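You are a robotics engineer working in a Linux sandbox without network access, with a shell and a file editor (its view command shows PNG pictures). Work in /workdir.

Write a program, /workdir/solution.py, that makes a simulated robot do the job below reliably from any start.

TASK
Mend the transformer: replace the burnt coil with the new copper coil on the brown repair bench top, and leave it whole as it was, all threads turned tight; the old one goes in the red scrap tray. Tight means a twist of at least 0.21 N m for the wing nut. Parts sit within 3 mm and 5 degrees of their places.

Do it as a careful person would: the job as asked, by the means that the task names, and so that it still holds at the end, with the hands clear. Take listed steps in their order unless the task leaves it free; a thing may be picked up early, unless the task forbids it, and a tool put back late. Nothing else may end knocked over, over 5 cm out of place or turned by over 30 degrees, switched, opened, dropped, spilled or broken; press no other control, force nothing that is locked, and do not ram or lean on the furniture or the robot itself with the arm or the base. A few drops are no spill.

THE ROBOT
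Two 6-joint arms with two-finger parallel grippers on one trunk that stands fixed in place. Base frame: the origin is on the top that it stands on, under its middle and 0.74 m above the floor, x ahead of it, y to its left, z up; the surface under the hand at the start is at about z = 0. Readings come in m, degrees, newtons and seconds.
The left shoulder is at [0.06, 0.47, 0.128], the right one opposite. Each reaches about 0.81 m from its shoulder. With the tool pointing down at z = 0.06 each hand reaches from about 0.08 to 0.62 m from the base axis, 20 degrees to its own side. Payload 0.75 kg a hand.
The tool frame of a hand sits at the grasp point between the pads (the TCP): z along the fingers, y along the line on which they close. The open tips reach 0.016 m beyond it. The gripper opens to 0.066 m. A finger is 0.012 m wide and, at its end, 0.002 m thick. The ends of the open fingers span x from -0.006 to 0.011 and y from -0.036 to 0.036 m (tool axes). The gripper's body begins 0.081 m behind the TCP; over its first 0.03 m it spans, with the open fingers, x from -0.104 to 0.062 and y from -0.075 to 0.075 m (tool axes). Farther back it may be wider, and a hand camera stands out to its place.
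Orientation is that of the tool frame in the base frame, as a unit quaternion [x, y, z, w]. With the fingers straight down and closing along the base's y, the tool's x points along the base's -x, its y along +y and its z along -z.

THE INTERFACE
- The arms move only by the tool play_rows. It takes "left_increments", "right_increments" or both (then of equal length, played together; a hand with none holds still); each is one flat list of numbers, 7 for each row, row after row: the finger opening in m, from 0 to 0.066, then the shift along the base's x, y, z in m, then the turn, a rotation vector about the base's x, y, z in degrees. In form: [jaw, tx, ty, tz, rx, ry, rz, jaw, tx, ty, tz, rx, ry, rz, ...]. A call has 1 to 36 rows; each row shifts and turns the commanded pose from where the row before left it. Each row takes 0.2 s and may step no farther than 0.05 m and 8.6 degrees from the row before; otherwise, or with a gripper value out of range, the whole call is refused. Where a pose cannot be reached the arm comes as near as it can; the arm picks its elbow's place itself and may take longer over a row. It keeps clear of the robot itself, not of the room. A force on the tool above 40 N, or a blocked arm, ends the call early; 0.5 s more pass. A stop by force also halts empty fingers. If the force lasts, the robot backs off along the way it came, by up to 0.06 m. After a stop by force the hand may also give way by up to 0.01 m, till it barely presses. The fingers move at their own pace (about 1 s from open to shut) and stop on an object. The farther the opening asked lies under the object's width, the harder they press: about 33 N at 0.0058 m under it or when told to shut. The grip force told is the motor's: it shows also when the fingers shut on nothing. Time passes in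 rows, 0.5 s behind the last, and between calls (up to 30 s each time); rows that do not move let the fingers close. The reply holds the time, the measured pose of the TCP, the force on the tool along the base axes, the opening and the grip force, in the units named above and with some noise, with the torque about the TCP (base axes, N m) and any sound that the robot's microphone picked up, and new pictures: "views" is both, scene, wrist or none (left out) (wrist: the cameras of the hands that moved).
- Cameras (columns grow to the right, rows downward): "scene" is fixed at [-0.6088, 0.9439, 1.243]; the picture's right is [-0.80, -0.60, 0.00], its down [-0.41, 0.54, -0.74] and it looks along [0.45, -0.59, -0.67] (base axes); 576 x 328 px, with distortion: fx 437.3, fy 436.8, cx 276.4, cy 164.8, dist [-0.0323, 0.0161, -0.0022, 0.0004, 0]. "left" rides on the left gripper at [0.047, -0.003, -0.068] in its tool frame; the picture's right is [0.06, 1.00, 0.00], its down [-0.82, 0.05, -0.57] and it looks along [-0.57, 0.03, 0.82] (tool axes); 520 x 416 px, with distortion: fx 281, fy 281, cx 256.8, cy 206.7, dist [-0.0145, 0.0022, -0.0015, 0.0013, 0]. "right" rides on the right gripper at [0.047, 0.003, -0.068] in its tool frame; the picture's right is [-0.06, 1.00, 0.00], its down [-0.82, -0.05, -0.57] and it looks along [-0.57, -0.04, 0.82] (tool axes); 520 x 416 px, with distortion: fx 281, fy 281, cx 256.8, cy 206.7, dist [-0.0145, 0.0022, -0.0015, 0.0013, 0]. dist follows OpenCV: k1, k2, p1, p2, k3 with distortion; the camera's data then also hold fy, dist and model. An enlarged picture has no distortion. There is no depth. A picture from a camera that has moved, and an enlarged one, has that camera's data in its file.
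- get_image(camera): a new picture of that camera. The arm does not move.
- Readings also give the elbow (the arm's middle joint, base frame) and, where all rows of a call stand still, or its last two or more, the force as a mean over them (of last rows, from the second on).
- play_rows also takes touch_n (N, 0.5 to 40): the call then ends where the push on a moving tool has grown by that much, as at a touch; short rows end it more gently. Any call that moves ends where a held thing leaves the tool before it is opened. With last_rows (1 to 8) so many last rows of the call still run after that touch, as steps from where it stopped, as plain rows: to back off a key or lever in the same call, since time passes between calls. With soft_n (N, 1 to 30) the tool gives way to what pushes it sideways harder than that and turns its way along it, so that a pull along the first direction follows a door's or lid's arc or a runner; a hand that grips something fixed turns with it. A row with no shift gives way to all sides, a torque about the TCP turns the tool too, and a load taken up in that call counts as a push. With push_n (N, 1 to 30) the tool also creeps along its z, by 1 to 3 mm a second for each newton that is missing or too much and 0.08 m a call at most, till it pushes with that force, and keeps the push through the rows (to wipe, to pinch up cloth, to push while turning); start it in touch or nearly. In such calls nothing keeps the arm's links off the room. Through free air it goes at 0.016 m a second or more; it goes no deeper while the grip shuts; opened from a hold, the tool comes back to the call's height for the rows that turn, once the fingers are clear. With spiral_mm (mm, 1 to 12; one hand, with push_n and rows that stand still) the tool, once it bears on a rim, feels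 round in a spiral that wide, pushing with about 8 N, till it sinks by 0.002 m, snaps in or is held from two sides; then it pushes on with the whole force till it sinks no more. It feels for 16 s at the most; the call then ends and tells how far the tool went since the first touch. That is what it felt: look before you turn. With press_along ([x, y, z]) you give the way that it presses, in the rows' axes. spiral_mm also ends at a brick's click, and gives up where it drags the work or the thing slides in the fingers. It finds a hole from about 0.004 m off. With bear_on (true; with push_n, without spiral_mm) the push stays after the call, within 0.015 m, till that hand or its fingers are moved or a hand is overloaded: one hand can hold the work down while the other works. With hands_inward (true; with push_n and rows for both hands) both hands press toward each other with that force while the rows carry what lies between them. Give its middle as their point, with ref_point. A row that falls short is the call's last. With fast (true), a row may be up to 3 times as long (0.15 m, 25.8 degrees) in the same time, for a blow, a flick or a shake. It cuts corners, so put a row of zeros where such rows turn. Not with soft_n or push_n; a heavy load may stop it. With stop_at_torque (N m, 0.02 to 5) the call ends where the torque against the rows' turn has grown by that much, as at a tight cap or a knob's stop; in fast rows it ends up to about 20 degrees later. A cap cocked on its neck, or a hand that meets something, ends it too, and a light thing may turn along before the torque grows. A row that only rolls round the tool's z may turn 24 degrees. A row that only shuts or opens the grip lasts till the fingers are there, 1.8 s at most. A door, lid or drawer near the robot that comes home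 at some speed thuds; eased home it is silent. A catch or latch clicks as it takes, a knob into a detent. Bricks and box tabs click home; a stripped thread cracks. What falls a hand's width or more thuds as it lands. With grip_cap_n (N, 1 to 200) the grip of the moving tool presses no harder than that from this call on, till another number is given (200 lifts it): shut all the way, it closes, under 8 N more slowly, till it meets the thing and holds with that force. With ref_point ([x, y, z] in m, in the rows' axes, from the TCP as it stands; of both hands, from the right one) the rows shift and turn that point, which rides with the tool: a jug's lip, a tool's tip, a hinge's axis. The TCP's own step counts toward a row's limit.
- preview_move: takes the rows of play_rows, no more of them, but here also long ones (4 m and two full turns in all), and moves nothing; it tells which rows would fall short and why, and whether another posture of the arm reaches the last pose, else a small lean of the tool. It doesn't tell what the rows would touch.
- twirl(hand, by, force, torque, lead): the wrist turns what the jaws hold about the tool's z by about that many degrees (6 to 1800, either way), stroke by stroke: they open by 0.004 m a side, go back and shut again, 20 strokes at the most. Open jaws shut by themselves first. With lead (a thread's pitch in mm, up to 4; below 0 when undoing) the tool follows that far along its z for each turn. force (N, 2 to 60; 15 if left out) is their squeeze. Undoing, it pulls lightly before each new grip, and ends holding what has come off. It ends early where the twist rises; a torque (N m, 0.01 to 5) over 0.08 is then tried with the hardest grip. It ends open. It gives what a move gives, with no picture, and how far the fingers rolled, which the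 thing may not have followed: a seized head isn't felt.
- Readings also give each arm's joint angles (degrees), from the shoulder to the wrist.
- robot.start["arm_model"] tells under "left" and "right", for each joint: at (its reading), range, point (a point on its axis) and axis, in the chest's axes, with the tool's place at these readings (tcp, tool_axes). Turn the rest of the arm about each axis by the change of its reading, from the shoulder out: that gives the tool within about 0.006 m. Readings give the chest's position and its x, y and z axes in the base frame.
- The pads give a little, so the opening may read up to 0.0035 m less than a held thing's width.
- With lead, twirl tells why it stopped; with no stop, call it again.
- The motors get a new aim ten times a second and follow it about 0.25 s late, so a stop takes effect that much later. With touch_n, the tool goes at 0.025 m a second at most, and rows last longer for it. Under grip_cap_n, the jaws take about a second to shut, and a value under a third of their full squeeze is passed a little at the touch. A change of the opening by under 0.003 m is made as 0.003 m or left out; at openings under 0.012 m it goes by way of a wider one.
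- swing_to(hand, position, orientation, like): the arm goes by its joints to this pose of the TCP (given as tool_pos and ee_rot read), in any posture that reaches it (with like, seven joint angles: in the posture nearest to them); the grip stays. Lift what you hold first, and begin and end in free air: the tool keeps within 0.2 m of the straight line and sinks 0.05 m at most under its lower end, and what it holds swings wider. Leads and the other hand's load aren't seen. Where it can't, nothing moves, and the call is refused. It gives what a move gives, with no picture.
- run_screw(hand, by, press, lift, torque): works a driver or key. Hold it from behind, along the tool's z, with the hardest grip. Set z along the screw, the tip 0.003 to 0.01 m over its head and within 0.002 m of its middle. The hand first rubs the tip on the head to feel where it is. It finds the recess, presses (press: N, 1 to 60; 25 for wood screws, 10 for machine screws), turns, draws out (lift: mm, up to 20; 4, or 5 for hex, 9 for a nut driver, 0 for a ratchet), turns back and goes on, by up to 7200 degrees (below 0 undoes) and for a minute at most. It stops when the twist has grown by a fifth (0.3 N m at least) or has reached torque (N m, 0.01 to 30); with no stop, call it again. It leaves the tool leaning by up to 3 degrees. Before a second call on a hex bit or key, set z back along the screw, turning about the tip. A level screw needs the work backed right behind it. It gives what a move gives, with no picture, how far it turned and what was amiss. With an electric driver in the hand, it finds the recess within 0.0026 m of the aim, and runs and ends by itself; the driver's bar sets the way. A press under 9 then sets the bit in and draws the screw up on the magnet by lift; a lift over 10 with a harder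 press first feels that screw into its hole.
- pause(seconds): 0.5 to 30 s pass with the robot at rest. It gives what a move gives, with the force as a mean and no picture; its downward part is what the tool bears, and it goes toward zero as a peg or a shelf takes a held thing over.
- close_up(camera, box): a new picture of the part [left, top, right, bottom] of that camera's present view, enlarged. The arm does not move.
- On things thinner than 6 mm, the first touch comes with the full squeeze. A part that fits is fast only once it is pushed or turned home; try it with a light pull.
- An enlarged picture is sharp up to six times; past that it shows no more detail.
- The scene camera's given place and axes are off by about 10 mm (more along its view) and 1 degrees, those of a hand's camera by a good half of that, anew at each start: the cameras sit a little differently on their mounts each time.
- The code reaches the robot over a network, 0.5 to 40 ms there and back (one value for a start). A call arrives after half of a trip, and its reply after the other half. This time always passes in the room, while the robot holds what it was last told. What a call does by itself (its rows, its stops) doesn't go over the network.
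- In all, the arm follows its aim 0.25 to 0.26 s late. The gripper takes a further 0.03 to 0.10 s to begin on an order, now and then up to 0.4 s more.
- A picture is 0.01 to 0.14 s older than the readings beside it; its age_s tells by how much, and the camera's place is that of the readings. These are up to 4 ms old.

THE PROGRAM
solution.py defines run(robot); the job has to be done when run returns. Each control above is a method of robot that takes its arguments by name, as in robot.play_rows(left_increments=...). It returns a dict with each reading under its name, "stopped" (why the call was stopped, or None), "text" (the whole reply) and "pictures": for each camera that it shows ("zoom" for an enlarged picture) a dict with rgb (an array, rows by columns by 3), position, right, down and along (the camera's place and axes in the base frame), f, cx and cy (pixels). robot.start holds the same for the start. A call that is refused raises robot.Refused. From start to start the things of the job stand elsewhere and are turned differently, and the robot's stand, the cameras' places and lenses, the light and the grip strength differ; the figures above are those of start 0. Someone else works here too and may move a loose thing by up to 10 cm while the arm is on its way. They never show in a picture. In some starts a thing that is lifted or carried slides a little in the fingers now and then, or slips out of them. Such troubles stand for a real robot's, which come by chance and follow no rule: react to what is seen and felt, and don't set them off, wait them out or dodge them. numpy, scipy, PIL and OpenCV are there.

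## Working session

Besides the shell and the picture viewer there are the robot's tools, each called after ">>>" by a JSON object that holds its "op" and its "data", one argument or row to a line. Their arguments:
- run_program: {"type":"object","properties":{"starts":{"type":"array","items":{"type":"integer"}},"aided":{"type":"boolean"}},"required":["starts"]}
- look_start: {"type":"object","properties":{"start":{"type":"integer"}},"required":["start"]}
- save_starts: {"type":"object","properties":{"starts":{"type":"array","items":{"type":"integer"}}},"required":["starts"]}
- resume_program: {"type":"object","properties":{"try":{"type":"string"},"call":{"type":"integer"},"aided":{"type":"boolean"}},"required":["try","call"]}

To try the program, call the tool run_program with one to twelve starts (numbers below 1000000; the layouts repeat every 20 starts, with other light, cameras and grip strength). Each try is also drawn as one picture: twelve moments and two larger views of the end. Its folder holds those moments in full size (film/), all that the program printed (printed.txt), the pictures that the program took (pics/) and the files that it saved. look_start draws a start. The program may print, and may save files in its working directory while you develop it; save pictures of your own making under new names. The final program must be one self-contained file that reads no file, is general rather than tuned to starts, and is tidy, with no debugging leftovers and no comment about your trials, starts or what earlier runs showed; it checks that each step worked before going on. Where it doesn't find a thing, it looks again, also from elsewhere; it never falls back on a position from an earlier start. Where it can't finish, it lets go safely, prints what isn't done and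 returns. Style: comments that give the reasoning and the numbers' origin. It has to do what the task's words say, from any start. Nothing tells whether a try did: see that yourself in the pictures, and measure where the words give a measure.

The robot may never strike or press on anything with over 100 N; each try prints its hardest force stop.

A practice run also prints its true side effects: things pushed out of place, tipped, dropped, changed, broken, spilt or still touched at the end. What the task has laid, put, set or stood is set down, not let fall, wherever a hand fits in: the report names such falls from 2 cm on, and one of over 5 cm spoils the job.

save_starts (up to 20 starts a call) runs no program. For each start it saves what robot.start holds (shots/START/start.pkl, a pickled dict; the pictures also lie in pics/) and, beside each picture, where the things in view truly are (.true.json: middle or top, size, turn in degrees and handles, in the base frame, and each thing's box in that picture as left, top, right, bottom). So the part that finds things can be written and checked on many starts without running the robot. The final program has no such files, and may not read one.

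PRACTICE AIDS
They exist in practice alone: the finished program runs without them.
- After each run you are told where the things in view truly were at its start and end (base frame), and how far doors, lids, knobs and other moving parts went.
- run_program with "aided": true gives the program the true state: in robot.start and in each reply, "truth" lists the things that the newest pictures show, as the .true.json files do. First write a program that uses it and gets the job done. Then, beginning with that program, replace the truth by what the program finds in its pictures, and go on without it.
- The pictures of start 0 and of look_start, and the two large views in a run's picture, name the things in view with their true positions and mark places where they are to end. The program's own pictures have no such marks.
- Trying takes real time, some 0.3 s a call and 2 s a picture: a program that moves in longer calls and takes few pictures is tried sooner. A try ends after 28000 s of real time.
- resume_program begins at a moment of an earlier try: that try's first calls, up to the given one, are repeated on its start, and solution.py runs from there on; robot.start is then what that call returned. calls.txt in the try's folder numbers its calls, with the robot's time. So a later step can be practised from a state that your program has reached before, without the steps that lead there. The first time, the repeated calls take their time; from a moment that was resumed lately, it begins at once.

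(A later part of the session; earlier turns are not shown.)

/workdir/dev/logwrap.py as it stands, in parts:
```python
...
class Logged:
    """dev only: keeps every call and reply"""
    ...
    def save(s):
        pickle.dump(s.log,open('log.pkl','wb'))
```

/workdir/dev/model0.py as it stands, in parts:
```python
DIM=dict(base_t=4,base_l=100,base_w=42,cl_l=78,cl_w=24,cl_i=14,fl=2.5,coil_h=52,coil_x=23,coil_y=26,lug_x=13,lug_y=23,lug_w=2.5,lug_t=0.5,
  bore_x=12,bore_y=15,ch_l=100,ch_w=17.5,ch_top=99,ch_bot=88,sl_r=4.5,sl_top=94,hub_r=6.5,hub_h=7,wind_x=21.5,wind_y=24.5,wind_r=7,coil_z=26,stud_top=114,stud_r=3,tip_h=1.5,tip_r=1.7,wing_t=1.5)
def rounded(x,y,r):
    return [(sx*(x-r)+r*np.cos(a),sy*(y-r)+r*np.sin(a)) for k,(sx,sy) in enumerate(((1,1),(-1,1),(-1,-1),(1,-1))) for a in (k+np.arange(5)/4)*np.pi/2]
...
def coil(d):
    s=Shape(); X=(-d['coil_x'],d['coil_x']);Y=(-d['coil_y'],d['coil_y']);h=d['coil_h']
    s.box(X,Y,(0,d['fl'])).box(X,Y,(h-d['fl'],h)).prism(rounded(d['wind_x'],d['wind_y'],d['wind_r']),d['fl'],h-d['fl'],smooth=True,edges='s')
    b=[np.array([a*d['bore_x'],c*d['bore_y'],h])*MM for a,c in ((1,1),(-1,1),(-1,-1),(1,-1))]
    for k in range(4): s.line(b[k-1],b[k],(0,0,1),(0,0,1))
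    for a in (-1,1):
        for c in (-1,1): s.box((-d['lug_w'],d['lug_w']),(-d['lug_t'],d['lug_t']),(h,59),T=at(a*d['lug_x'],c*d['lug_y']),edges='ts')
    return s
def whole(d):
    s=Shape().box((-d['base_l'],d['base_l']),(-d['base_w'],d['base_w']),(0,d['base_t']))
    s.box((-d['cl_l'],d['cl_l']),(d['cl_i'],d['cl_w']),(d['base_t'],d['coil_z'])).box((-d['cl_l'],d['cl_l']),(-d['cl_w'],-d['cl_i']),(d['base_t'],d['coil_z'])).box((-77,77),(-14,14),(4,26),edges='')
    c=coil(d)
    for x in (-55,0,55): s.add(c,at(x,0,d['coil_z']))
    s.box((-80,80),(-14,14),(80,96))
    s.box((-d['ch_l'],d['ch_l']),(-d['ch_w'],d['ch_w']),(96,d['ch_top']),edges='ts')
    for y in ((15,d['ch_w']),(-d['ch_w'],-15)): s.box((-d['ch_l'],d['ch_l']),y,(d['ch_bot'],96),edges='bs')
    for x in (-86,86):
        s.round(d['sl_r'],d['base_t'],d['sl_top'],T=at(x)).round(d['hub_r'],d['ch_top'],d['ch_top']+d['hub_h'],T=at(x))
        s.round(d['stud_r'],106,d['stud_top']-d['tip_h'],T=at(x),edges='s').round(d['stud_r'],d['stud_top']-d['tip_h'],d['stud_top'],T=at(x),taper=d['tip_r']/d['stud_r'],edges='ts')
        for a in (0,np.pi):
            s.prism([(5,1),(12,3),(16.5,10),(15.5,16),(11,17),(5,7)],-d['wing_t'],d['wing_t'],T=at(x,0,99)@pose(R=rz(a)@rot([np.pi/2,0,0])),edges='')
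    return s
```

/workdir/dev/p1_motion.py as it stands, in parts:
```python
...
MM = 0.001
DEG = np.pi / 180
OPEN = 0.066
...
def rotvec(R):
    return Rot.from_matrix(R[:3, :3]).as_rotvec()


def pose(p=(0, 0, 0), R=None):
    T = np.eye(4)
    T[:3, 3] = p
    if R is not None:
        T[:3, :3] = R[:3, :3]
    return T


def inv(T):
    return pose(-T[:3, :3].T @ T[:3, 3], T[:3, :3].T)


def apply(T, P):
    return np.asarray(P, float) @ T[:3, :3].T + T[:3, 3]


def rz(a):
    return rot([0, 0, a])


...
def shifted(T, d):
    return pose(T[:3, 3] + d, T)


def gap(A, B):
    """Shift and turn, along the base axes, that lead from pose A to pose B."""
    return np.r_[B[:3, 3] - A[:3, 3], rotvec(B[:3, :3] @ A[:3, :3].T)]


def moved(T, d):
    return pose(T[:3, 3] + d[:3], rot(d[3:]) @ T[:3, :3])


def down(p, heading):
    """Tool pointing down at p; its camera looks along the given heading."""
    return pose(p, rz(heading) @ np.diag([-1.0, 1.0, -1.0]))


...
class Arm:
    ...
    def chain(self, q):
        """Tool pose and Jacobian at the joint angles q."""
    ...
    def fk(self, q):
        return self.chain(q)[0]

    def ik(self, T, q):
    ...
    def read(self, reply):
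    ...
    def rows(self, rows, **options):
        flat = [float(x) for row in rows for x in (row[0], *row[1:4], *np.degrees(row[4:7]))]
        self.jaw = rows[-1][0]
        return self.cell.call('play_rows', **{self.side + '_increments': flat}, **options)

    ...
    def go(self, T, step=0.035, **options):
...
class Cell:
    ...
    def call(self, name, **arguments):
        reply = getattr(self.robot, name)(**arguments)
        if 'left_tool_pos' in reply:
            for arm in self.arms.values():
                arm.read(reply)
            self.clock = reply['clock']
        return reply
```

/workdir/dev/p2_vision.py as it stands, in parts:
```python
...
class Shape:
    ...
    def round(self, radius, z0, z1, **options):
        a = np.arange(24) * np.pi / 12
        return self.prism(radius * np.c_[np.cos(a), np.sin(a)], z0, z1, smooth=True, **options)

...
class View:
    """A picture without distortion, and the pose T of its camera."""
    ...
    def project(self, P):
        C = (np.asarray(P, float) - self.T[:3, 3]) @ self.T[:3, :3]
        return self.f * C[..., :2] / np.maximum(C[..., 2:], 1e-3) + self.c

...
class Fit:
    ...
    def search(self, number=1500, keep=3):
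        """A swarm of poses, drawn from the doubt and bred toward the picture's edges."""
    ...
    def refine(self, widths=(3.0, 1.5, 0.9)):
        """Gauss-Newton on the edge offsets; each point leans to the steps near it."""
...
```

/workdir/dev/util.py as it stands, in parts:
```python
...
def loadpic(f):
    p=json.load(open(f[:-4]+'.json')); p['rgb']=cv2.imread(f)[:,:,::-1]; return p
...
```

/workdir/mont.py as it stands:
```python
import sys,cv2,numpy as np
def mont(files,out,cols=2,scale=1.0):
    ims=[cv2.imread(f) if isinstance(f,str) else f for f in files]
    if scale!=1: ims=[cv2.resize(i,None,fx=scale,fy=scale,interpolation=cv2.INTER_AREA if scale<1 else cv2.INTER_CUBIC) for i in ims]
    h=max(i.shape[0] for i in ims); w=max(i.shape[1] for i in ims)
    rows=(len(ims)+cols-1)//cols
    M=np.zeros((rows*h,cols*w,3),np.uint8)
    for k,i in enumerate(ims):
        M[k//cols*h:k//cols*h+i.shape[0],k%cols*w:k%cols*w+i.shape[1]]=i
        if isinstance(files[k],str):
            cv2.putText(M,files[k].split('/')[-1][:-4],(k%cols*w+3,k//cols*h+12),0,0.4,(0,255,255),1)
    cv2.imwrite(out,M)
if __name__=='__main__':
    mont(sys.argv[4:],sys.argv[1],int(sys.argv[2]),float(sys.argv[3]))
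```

View /workdir/pics/a.png

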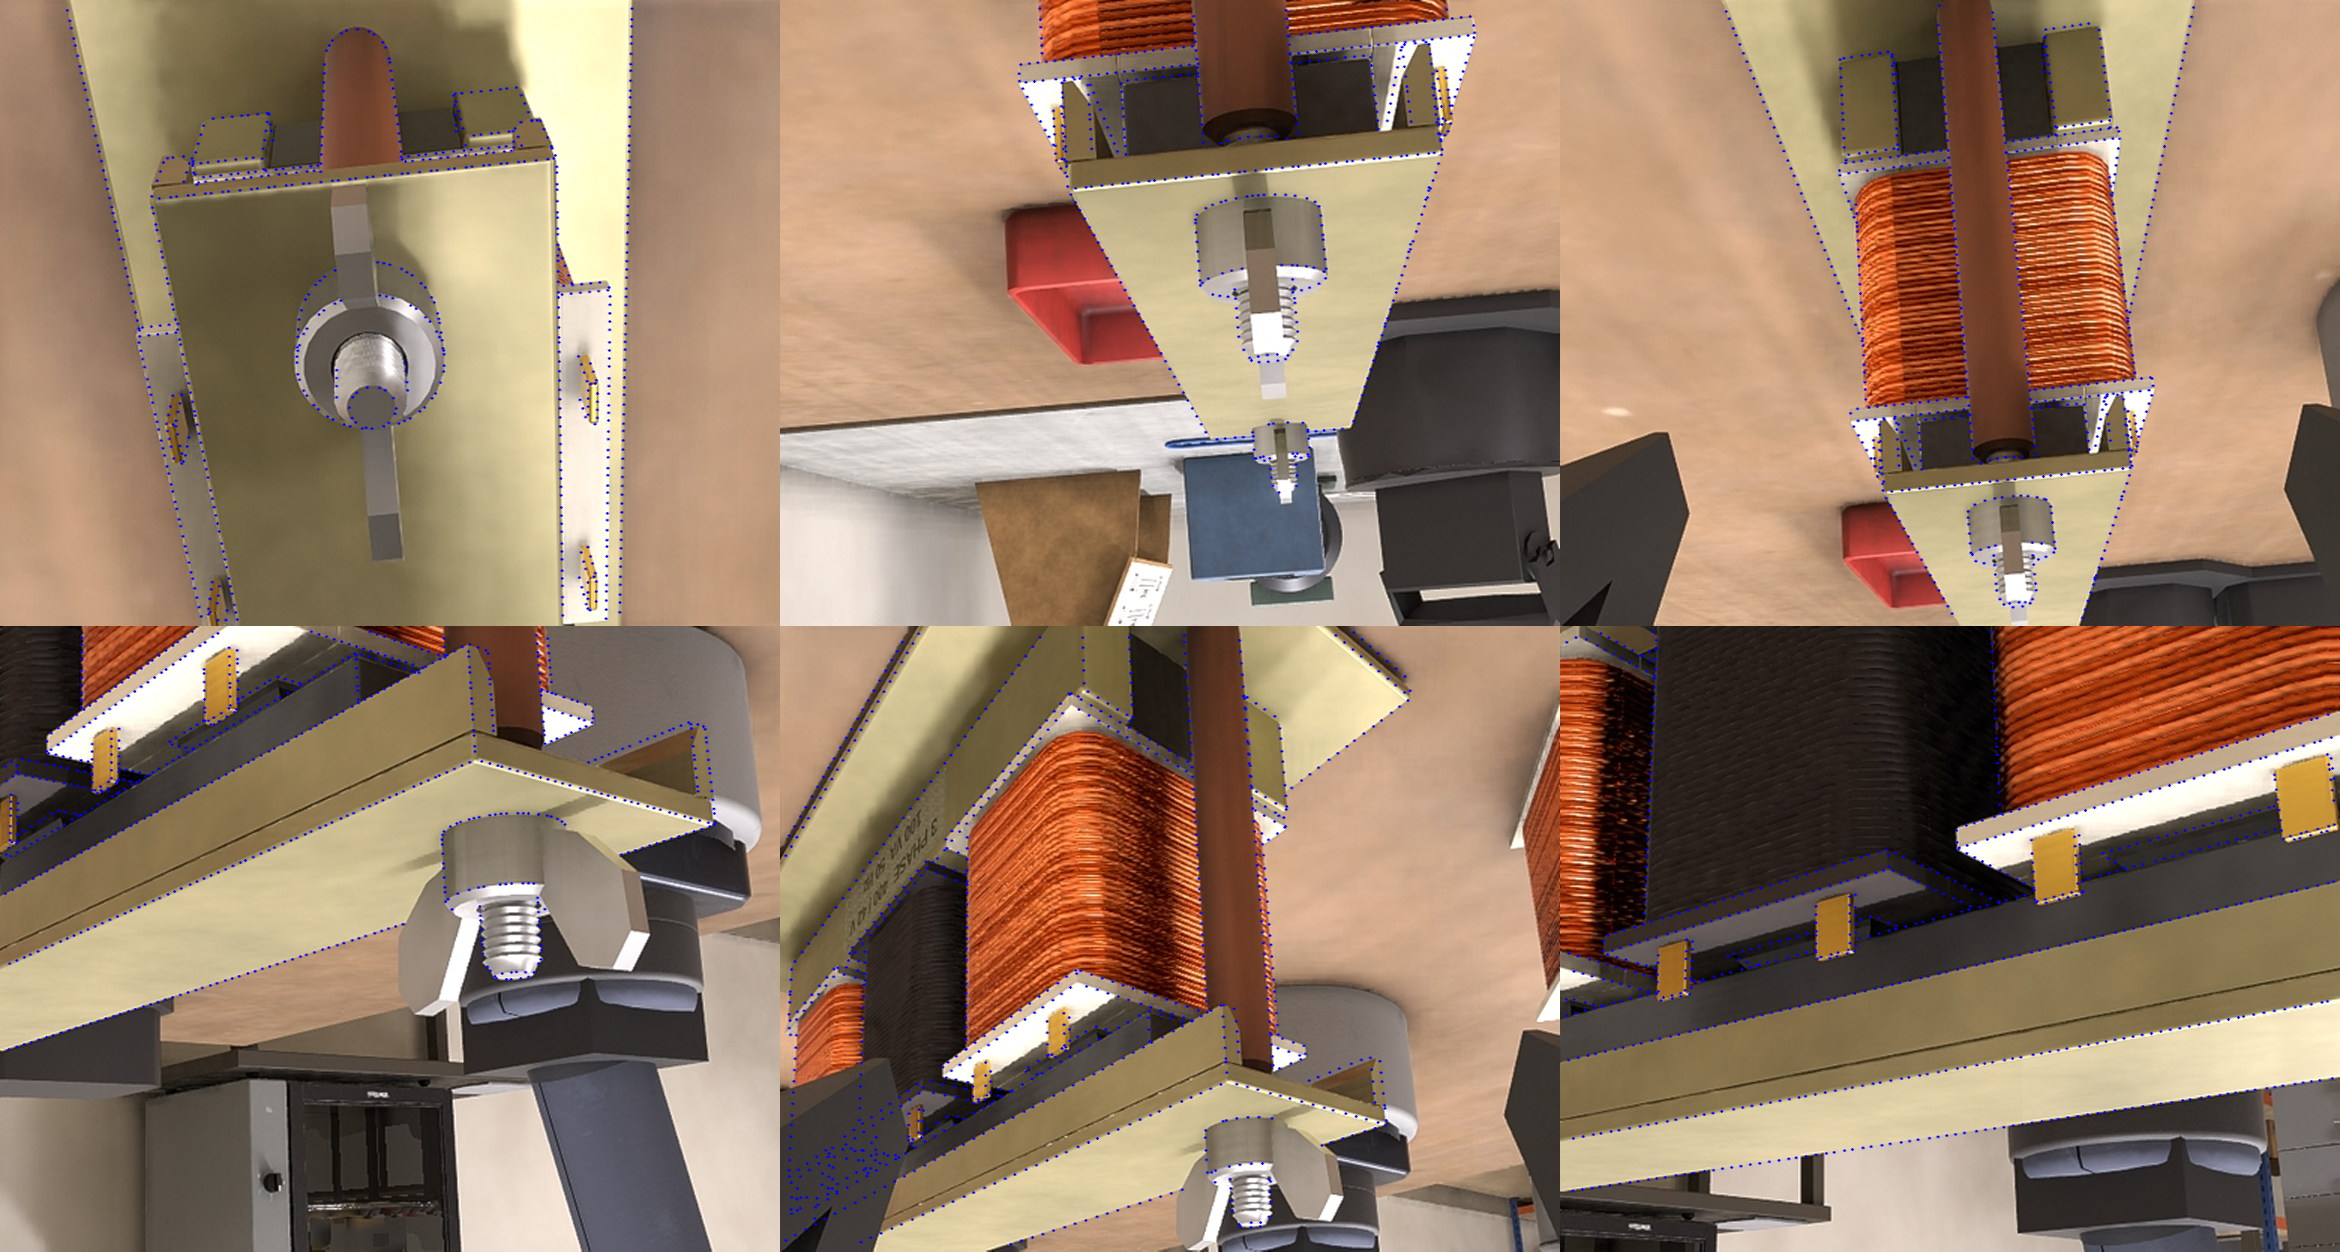

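```bash
cd /workdir; cat > dev/t3.py <<'EOF'
for f in ('p1_motion','p2_vision','model0','util'): exec(open(f'dev/{f}.py').read())
poses=dict(pickle.load(open('dev/t1.pkl','rb')))
DIM.update(base_t=4.5,cl_l=80,cl_w=24.5,cl_i=14.5,sl_r=5,sl_top=92,tip_r=2,wind_x=21.8,wind_y=24.8,wind_r=7.5)
P='runs/007_start3/pics/'
vs=[View(loadpic(P+n+'.png')) for n in ('025_right','026_zoom','027_zoom')]
T=Fit(whole(DIM),vs,poses[P+'025_right.png'],[0.01]*3+[0.05]*3).refine().T
print(apply(inv(T),vs[0].T[:3,3]))
def rect(v,T,f,xs,ys,k):
    X,Y=np.meshgrid(np.arange(xs[0],xs[1],1/k),np.arange(ys[1],ys[0],-1/k))
    uv=v.project(apply(T,f(X,Y)*MM)).astype(np.float32)
    im=cv2.remap(v.rgb[:,:,::-1].copy(),uv[...,0],uv[...,1],cv2.INTER_CUBIC)
    for x in range(xs[0],xs[1],2):
        for y in range(ys[0],ys[1],2): cv2.circle(im,(int((x-xs[0])*k),int((ys[1]-y)*k)),2 if x%10==0 and y%10==0 else 1,(0,0,255),-1)
    return im
a=rect(vs[1],T,lambda X,Y:np.stack([86+X,0*X+1.5,99+Y],-1),(-20,20),(-2,20),18)
v=View(loadpic(P+'042_zoom.png')); v0=View(loadpic(P+'041_right.png'))
F=Fit(coil(DIM),[v0],pose([0.052,-0.159,0],rz(-130*DEG)),[0.01]*3+[0.05]*3,apply(v0.T,[0,0,0.083])).search(); F.views=[v0,v]; F.refine(); print(F.x,F.match)
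b=rect(v,F.T,lambda X,Y:np.stack([X,Y,0*X+52],-1),(-20,20),(-20,20),10)
mont([a,b],'pics/a.png',2)
EOF
python3 dev/t3.py
cat > dev/exp.py <<'EOF'

def run(robot):
    import sys; sys.path.insert(0,'/workdir/dev')
    from logwrap import Logged
    np.set_printoptions(precision=2,suppress=True,linewidth=200)
    core=[t for t in robot.start['truth'] if t['name']=='clamp channel'][0]['centre']
    robot=Logged(robot); c=Cell(robot)
    def zoom(cam,u,v,k):
        w,h=(576,328) if cam=='scene' else (520,416)
        u=np.clip(u,w/k/2,w-w/k/2); v=np.clip(v,h/k/2,h-h/k/2)
        return c.call('close_up',camera=cam,box=[float(x) for x in (u-w/k/2,v-h/k/2,u+w/k/2,v+h/k/2)])
    def pic(cam): 
        c.call('pause',seconds=0.5); return c.call('get_image',camera=cam)
    rng=np.random.default_rng(0)
    try:
        for s,sg in (('left',1),('right',-1)):
            a=c.arms[s]; a.go(shifted(a.T,[-0.03,0,0.03])); a.go(down([0.2,sg*0.3,0.3],-sg*np.pi/2))
        for s,sg in (('right',-1),('left',1)):
            a=c.arms[s]; H=-sg*np.pi/2
            nut=np.array([core[0],core[1]+sg*0.086,0.107])
            a.go(down(nut+[0,0,0.13],H)); pic(s)
            for h in (0,-45,-90,-135,-45,45,90,135,0):
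                a.go(down(nut+[0,0,0.055],H+h*DEG)); pic(s)
            for k in range(6):
                T=down(nut+[0,0,0.055]+rng.normal(size=3)*0.003,H)
                a.go(T); pic(s)
            for d in ([0,-sg*0.04,0.05],[0,-sg*0.086,0.04],[0,-sg*0.086,0.10],[0,sg*0.04,0.04]):
                a.go(down(nut+d,H)); pic(s)
            a.go(down(nut+[0,0,0.12],H))
            for w in (0.04,0.02,0.0):
                a.rows([[w,0,0,0,0,0,0]]); pic(s); zoom(s,257,220,2)
            a.rows([[OPEN,0,0,0,0,0,0]]); pic(s); zoom(s,130,220,2); zoom(s,390,220,2)
            a.go(down([0.2,sg*0.3,0.3],H))
    finally:
        robot.save()
EOF
cat dev/p1_motion.py dev/exp.py > solution.py
```

```text
[0.17 0.09 0.14]
[ 0.   -0.    0.   -0.02 -0.04  0.05] 0.7620610813643396
```

View /workdir/pics/a.png

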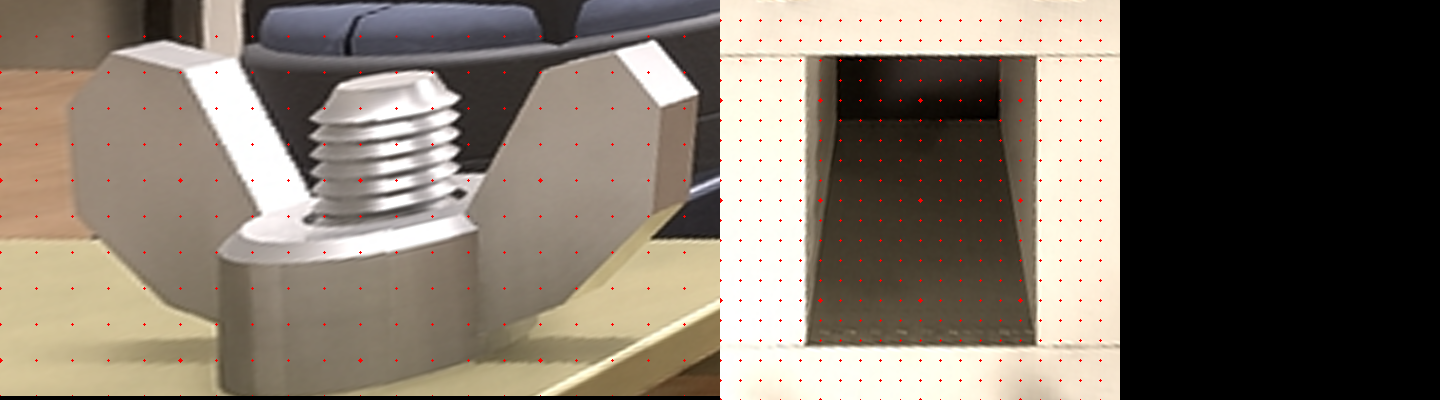

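>>> {"op": "run_program", "data": {
  "starts": [3,17],
  "aided": true
}}

```text
start 3: the program ran to its end; ended at 143 s after 162 calls; force stops 0; side effects: none; picture: runs/008_start3/film.png
truly, at the start (base frame, m): copper coil middle [0.155, 0.015, 0.056], turned -90.0 degrees; copper coil middle [0.052, -0.159, 0.03], turned -130.0 degrees; copper coil middle [0.155, -0.095, 0.056], turned -90.0 degrees; laminated bar middle [0.155, -0.04, 0.088], turned -90.0 degrees; clamp channel middle [0.155, -0.04, 0.093], turned -90.0 degrees; wing nut middle [0.155, 0.046, 0.107], turned -90.0 degrees; wing nut middle [0.155, -0.126, 0.107], turned -90.0 degrees; burnt coil middle [0.155, -0.04, 0.056], turned -90.0 degrees; red scrap tray top [0.185, 0.235, 0.004], turned -90.0 degrees; leaflet middle [0.406, -0.135, 0.133], turned -106.0 degrees; red scrap tray middle [0.185, 0.235, 0.015], turned -90.0 degrees; transformer core middle [0.155, -0.04, 0.057], turned -90.0 degrees
truly, at the end (base frame, m): copper coil middle [0.155, 0.015, 0.056], turned -90.0 degrees; copper coil middle [0.052, -0.159, 0.03], turned -130.0 degrees; copper coil middle [0.155, -0.095, 0.056], turned -90.0 degrees; laminated bar middle [0.155, -0.04, 0.088], turned -90.0 degrees; clamp channel middle [0.155, -0.04, 0.093], turned -90.0 degrees; wing nut middle [0.155, 0.046, 0.107], turned -90.0 degrees; wing nut middle [0.155, -0.126, 0.107], turned -90.0 degrees; burnt coil middle [0.155, -0.04, 0.056], turned -90.0 degrees; red scrap tray top [0.185, 0.235, 0.004], turned -90.0 degrees; red scrap tray middle [0.185, 0.235, 0.015], turned -90.0 degrees; leaflet middle [0.406, -0.135, 0.133], turned -106.0 degrees; transformer core middle [0.155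, -0.04, 0.057], turned -90.0 degrees; yellow wound tooth middle [-0.115, -0.3, 0.034], turned -84.0 degrees

start 17: the program ran to its end; ended at 138 s after 162 calls; force stops 0; side effects: none; picture: runs/008_start17/film.png
truly, at the start (base frame, m): copper coil middle [0.205, 0.015, 0.056], turned -90.0 degrees; copper coil middle [0.189, -0.233, 0.03], turned -156.0 degrees; copper coil middle [0.205, -0.095, 0.056], turned -90.0 degrees; laminated bar middle [0.205, -0.04, 0.088], turned -90.0 degrees; clamp channel middle [0.205, -0.04, 0.093], turned -90.0 degrees; wing nut middle [0.205, 0.046, 0.107], turned -90.0 degrees; wing nut middle [0.205, -0.126, 0.107], turned -90.0 degrees; burnt coil middle [0.205, -0.04, 0.056], turned -90.0 degrees; red scrap tray top [0.235, 0.235, 0.004], turned -90.0 degrees; leaflet middle [0.466, 0.028, 0.133], turned -99.0 degrees; transformer core middle [0.205, -0.04, 0.057], turned -90.0 degrees; red scrap tray middle [0.235, 0.235, 0.015], turned -90.0 degrees
truly, at the end (base frame, m): copper coil middle [0.205, 0.015, 0.056], turned -90.0 degrees; copper coil middle [0.189, -0.233, 0.03], turned -156.0 degrees; copper coil middle [0.205, -0.095, 0.056], turned -90.0 degrees; laminated bar middle [0.205, -0.04, 0.088], turned -90.0 degrees; clamp channel middle [0.205, -0.04, 0.093], turned -90.0 degrees; wing nut middle [0.205, 0.046, 0.107], turned -90.0 degrees; wing nut middle [0.205, -0.126, 0.107], turned -90.0 degrees; burnt coil middle [0.205, -0.04, 0.056], turned -90.0 degrees; red scrap tray top [0.235, 0.235, 0.004], turned -90.0 degrees; red scrap tray middle [0.235, 0.235, 0.015], turned -90.0 degrees; yellow wound tooth middle [-0.065, -0.3, 0.034], turned -84.0 degrees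; transformer core middle [0.205, -0.04, 0.057], turned -90.0 degrees; leaflet middle [0.466, 0.028, 0.133], turned -99.0 degrees
```

```bash
cd /workdir; sed -i 's/^def rounded/DIM.update(base_t=4.5,cl_l=80,cl_w=24.5,cl_i=14.5,sl_r=5,sl_top=92,tip_r=2,wind_x=21.8,wind_y=24.8,wind_r=7.5,bore_x=11.5,bore_y=14.5)\ndef rounded/; s/\[(5,1),(12,3),(16.5,10),(15.5,16),(11,17),(5,7)\]/[(5,1.2),(11,3.5),(16.3,8.5),(16.4,14),(14,17),(10,16),(5.5,7.5)]/' dev/model0.py
cat > dev/t4.py <<'EOF'
for f in ('p1_motion','p2_vision','model0','util'): exec(open(f'dev/{f}.py').read())
S=whole(DIM)
for run in sys.argv[1:]:
    log=pickle.load(open(run+'/log.pkl','rb'))
    core=[t for t in log[0][2]['truth'] if t['name']=='clamp channel'][0]['centre']
    T0=pose([core[0],core[1],0],rz(-np.pi/2))
    files=sorted(glob.glob(run+'/pics/*.png'))[3:]
    class R: start=log[0][2]
    c=Cell(R); out=[]; k=0
    for n,kw,r in log[1:]:
        if 'left_tool_pos' in r:
            for a in c.arms.values(): a.read(r)
        if not r['pictures']: continue
        f=files[k]; k+=1
        if 'zoom' in f: continue
        s=kw['camera']; a=c.arms[s]; v=View(loadpic(f))
        F=Fit(S,[v],T0,[0.008]*3+[3*DEG]*3,a.T[:3,3]).search()
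        true=T0@inv(F.T)@v.T
        X=inv(a.T)@v.T
        out.append(dict(f=f,s=s,q=a.q.copy(),T=a.T.copy(),read=v.T,true=true,match=F.match,cov=F.cov,w=a.width))
        if run==sys.argv[1] and s=='right': print(f[-13:],F.x[:3]*1000,F.x[3:]/DEG,'%.2f'%F.match,a.q/DEG,X[:3,3]*1000)
    pickle.dump(out,open(run+'/fits.pkl','wb'))
EOF
python3 dev/t4.py runs/008_start3 runs/008_start17
```

```text
009_right.png [ 0.77 -2.14  1.87] [-1.25 -1.8   1.6 ] 0.77 [ 74.78  -0.52  89.87   0.13  91.27 -15.28] [ 47.23   2.77 -69.05]
012_right.png [ 0.01 -1.42  2.9 ] [-1.29 -1.88  2.06] 0.75 [ 74.42   0.79 101.73  -0.23  77.67 -15.47] [ 47.33   2.62 -69.05]
016_right.png [0.38 1.92 2.63] [-1.36 -1.64  2.13] 0.47 [ 74.97   1.23 101.86  -0.88  77.49  30.2 ] [ 46.79   2.57 -69.23]
019_right.png [1.94 3.85 3.65] [-1.25 -1.7   2.15] 0.74 [ 75.04   1.22 101.02  -0.81  77.84  75.18] [ 46.76   2.65 -69.07]
023_right.png [5.27 3.31 2.82] [-0.72 -1.69  2.37] 0.72 [ 75.07   1.12 100.97  -0.8   78.08 120.59] [ 47.06   2.72 -69.06]
027_right.png [0.25 1.64 2.46] [-1.36 -1.63  2.14] 0.51 [ 73.92   1.03 101.35   1.12  78.35  29.03] [ 47.28   2.77 -69.15]
030_right.png [ 2.34 -3.08  3.02] [-1.3  -2.04  1.97] 0.53 [ 74.35   1.05 100.79   0.45  78.95 -60.88] [ 47.25   2.52 -69.2 ]
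034_right.png [ 5.04 -3.36  3.08] [-1.1  -1.98  2.08] 0.71 [  74.32    1.05  101.46    0.36   77.46 -106.5 ] [ 46.91   2.8  -68.82]
037_right.png [ 6.5  -1.74  3.17] [-0.47 -2.25  1.68] 0.68 [  74.6     1.05  101.67   -0.01   77.55 -150.33] [ 47.26   2.55 -69.22]
041_right.png [-0.05 -1.29  2.84] [-1.27 -1.86  2.05] 0.74 [ 74.94   1.04 101.48  -0.6   77.96 -15.39] [ 47.17   3.   -69.14]
044_right.png [ 0.21 -1.27  3.06] [-1.33 -1.83  2.05] 0.76 [ 74.45   1.02 101.37  -0.06  78.   -15.5 ] [ 47.02   2.5  -69.21]
047_right.png [ 0.15 -1.2   2.99] [-1.36 -1.84  2.06] 0.75 [ 74.41   1.   101.37   0.01  77.96 -15.49] [ 47.04   2.6  -69.26]
051_right.png [-0.18 -1.    3.45] [-1.44 -1.92  1.97] 0.75 [ 74.07   2.44 100.64  -0.11  77.17 -16.04] [ 46.78   2.73 -69.4 ]
054_right.png [-0.16 -1.39  2.77] [-1.32 -1.92  2.06] 0.75 [ 75.11   1.19 102.17   0.01  77.19 -15.1 ] [ 47.37   2.62 -69.  ]
057_right.png [-0.07 -1.3   2.85] [-1.24 -1.98  2.04] 0.75 [ 75.67   0.67 102.76  -0.02  76.6  -14.2 ] [ 47.19   2.85 -69.22]
061_right.png [-0.01 -1.27  2.81] [-1.26 -1.94  2.02] 0.74 [ 74.68   0.56 101.95   0.    77.35 -15.2 ] [ 47.17   2.81 -69.44]
064_right.png [-0.48 -1.64  2.75] [-1.06 -1.96  1.98] 0.74 [ 76.02   7.99  93.5    0.09  78.28 -13.89] [ 47.07   2.82 -69.33]
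068_right.png [-0.69 -1.71  2.98] [-1.08 -1.87  2.02] 0.76 [ 77.44  16.78  83.28  -0.21  79.98 -12.4 ] [ 47.26   2.83 -69.28]
071_right.png [-0.44 -2.01  2.21] [-1.17 -1.87  1.48] 0.77 [ 77.71  16.71  72.4    0.12  91.27 -12.5 ] [ 47.34   2.88 -68.95]
074_right.png [ 0.35 -1.13  2.86] [-1.38 -1.88  2.21] 0.73 [ 72.47  -6.49 111.46  -0.03  74.91 -17.28] [ 47.13   2.78 -68.93]
079_right.png [ 0.47 -1.76  2.15] [-1.37 -1.86  1.55] 0.75 [ 74.7   -0.81  90.63  -0.06  89.27 -15.68] [ 47.48   2.74 -69.28]
083_right.png [ 0.1  -2.49  2.04] [-1.19 -1.97  1.57] 0.70 [ 74.73  -0.78  90.55  -0.05  89.29 -15.68] [ 47.54   2.75 -69.21]
088_right.png [ 0.72 -2.11  2.02] [-1.3  -1.79  1.54] 0.54 [ 74.73  -0.78  90.53  -0.05  89.29 -15.67] [ 47.51   2.65 -69.23]
092_right.png [ 0.43 -1.99  2.09] [-1.33 -1.88  1.59] 0.76 [ 74.67  -0.72  90.45  -0.01  89.34 -15.7 ] [ 47.45   2.96 -69.19]
```

```bash
cd /workdir; cat > dev/t5.py <<'EOF'
for f in ('p1_motion','p2_vision','model0','util'): exec(open(f'dev/{f}.py').read())
from scipy.optimize import least_squares
for run in sys.argv[1:]:
    log=pickle.load(open(run+'/log.pkl','rb')); fits=pickle.load(open(run+'/fits.pkl','rb'))
    class R: start=log[0][2]
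    c=Cell(R)
    for s,a in c.arms.items():
        fs=[f for f in fits if f['s']==s and f['match']>0.6]
        Xs=np.array([inv(f['T'])@f['read'] for f in fs]); X=pose(Xs[:,:3,3].mean(0),Rot.from_matrix(Xs[:,:3,:3]).mean().as_matrix())
        print(run,s,len(fs),'X',X[:3,3]*1000,Xs[:,:3,3].std(0)*1000,np.round(rotvec(X)/DEG,3))
        for src in ('q','cam'):
          qs=[f['q'] if src=='q' else a.ik(f['read']@inv(X),f['q']) for f in fs]
          for mode in ('off','off+sag+base'):
            def res(p):
                out=[]
                for f,q in zip(fs,qs):
                    T,J=a.chain(q); g=J[2]
                    dq=p[:6]*DEG+p[12:18]*DEG*g/0.3
                    M=moved(np.eye(4),np.r_[p[18:21]*MM,p[21:24]*DEG])@a.fk(q+dq)@moved(np.eye(4),np.r_[p[6:9]*MM,p[9:12]*DEG])
                    out.append(gap(M,f['true']@inv(X))/np.r_[[MM]*3,[DEG*0.5]*3])
                k=0.1 if mode!='off' else 1000
                return np.r_[np.ravel(out),p[:6]*0.05,p[6:9]*0.03,p[9:12]*0.2,p[12:18]*k,p[18:21]*k,p[21:]*k*3]
            r=least_squares(res,np.zeros(24)); e=r.fun[:6*len(fs)].reshape(-1,6)*[1,1,1,.5,.5,.5]
            print(' ',src,mode,'rms',e.std(0),'dq',r.x[:6],'cam',r.x[6:12], *(('sag',r.x[12:18],'base',r.x[18:]) if mode!='off' else ()))
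EOF
python3 dev/t5.py runs/008_start3 runs/008_start17
```

```text
runs/008_start3 left 20 X [ 47.51  -3.12 -68.31] [0.42 0.37 0.16] [-28.11 -26.47  83.53]
  q off rms [0.34 0.36 0.58 0.11 0.1  0.08] dq [-0.2   0.12 -0.49 -0.24  0.93 -3.32] cam [ 4.53 -2.29 -6.39 -0.42  0.43  0.21]
  q off+sag+base rms [0.22 0.3  0.48 0.12 0.1  0.08] dq [ 0.04 -1.26  2.43 -0.46  1.17 -2.74] cam [ 4.6  -2.35  0.95 -0.47  0.4   0.17] sag [ 0.   -0.14  2.59 -0.93 -2.52 -0.  ] base [ 0.35 -0.29  0.88  0.57  0.41 -0.35]
  cam off rms [0.32 0.36 0.61 0.12 0.09 0.09] dq [-0.24  0.27 -0.58 -0.27  0.9  -3.35] cam [ 4.88 -2.68 -7.02 -0.4   0.41  0.21]
  cam off+sag+base rms [0.23 0.25 0.47 0.12 0.09 0.08] dq [-0.05 -1.31  2.34 -0.46  1.21 -2.81] cam [ 4.98 -2.75  1.86 -0.45  0.36  0.18] sag [-0.   -0.09  2.48 -1.06 -2.1   0.  ] base [ 0.29 -0.98  0.84  0.67  0.39 -0.37]
runs/008_start3 right 20 X [ 47.18   2.75 -69.16] [0.21 0.13 0.16] [-26.86 -28.45  90.14]
  q off rms [0.28 0.25 0.49 0.11 0.09 0.12] dq [-0.59 -0.37  0.64  2.11 -0.64  0.92] cam [-1.47 -3.46  1.86 -0.01 -0.36  0.06]
  q off+sag+base rms [0.23 0.23 0.29 0.12 0.09 0.12] dq [-0.73 -0.65  4.69  2.34 -0.31  1.08] cam [-1.48 -3.5   0.88 -0.01 -0.33  0.07] sag [-0.   -0.41  4.28 -0.02 -3.17  0.  ] base [ 0.31  0.6  -0.4   0.37 -0.34  0.33]
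  cam off rms [0.23 0.23 0.5  0.11 0.09 0.13] dq [-0.59 -0.34  0.86  2.12 -0.97  0.92] cam [-1.33 -3.43  0.49 -0.01 -0.31  0.06]
  cam off+sag+base rms [0.18 0.21 0.31 0.12 0.08 0.13] dq [-0.75 -0.56  4.91  2.35 -0.61  0.97] cam [-1.33 -3.47  0.42 -0.02 -0.29  0.06] sag [-0.   -0.35  4.34 -0.56 -2.3   0.  ] base [ 0.24  0.43 -0.13  0.29 -0.32  0.25]
runs/008_start17 left 20 X [ 47.38  -3.48 -68.25] [0.46 0.64 0.15] [-28.11 -26.5   83.59]
  q off rms [0.43 0.27 0.65 0.13 0.14 0.12] dq [-0.93 -0.4   0.72  3.19 -0.18 -1.51] cam [ 4.28  1.61 -1.59  0.26  0.23  0.09]
  q off+sag+base rms [0.33 0.23 0.55 0.11 0.14 0.13] dq [-1.05 -0.62  1.59  3.53 -0.31 -1.17] cam [ 4.2   1.67 -1.77  0.27  0.28  0.07] sag [ 0.   -0.33  0.86 -1.08 -0.03 -0.  ] base [ 0.84  1.99  0.97 -0.16 -0.4  -0.49]
  cam off rms [0.4  0.24 0.55 0.14 0.14 0.11] dq [-1.02 -0.22  0.52  3.16 -0.11 -1.6 ] cam [ 4.51  0.88 -2.01  0.26  0.19  0.1 ]
  cam off+sag+base rms [0.29 0.2  0.48 0.12 0.14 0.12] dq [-1.19 -0.51  1.05  3.55 -0.2  -1.26] cam [ 4.47  0.94 -1.21  0.27  0.23  0.08] sag [-0.   -0.3   0.45 -0.42 -0.31  0.  ] base [ 0.88  1.84  1.01 -0.09 -0.42 -0.54]
runs/008_start17 right 22 X [ 47.05   2.72 -69.42] [0.16 0.16 0.14] [-26.83 -28.47  90.2 ]
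  q off rms [0.25 0.21 0.42 0.12 0.15 0.08] dq [ 0.87  0.47 -0.18 -1.86 -0.51 -3.09] cam [-6.08 -8.97  2.66 -0.48 -0.19 -0.19]
  q off+sag+base rms [0.18 0.21 0.36 0.12 0.15 0.09] dq [ 0.81  1.52  1.55 -1.92 -0.39 -3.56] cam [-6.09 -8.95  0.81 -0.5  -0.19 -0.22] sag [ 0.    0.3   2.37  0.36 -0.45  0.  ] base [-0.51 -0.03 -0.18  0.21 -0.04 -0.45]
  cam off rms [0.26 0.26 0.44 0.12 0.15 0.08] dq [ 0.89  0.44 -0.07 -1.86 -0.69 -3.07] cam [-5.97 -9.01  2.33 -0.51 -0.12 -0.19]
  cam off+sag+base rms [0.21 0.26 0.38 0.11 0.15 0.08] dq [ 0.95  1.67  1.64 -2.08 -0.57 -3.4 ] cam [-6.02 -8.98 -2.17 -0.52 -0.12 -0.21] sag [-0.    0.27  2.38 -0.05 -1.9   0.  ] base [-0.54  0.14 -0.74  0.43  0.05 -0.45]
```

```bash
cd /workdir; ls runs/008_start3/pics/*.png | xargs -n1 basename | tr '\n' ' ' | cut -c 280-560; python3 - <<'EOF'
import cv2,glob,numpy as np
from mont import mont
fs=sorted(glob.glob('runs/008_start3/pics/*.png'))
z=[f for f in fs if 'zoom' in f][:5]
full=[f for f in fs if f.endswith('092_right.png') or f.endswith('083_right.png')]
ims=[np.uint8(255*(cv2.imread(f)/255.)**0.55) for f in full+z[:1]+z[2:5]]
mont(ims,'pics/a.png',3)
EOF
```

```text
068_right.png 071_right.png 074_right.png 079_right.png 080_zoom.png 083_right.png 084_zoom.png 088_right.png 089_zoom.png 092_right.png 093_zoom.png 094_zoom.png 099_left.png 103_left.png 106_left.png 110_left.png 113_left.png 117_left.png 121_left.png 124_left.png 128_left.png 1
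```

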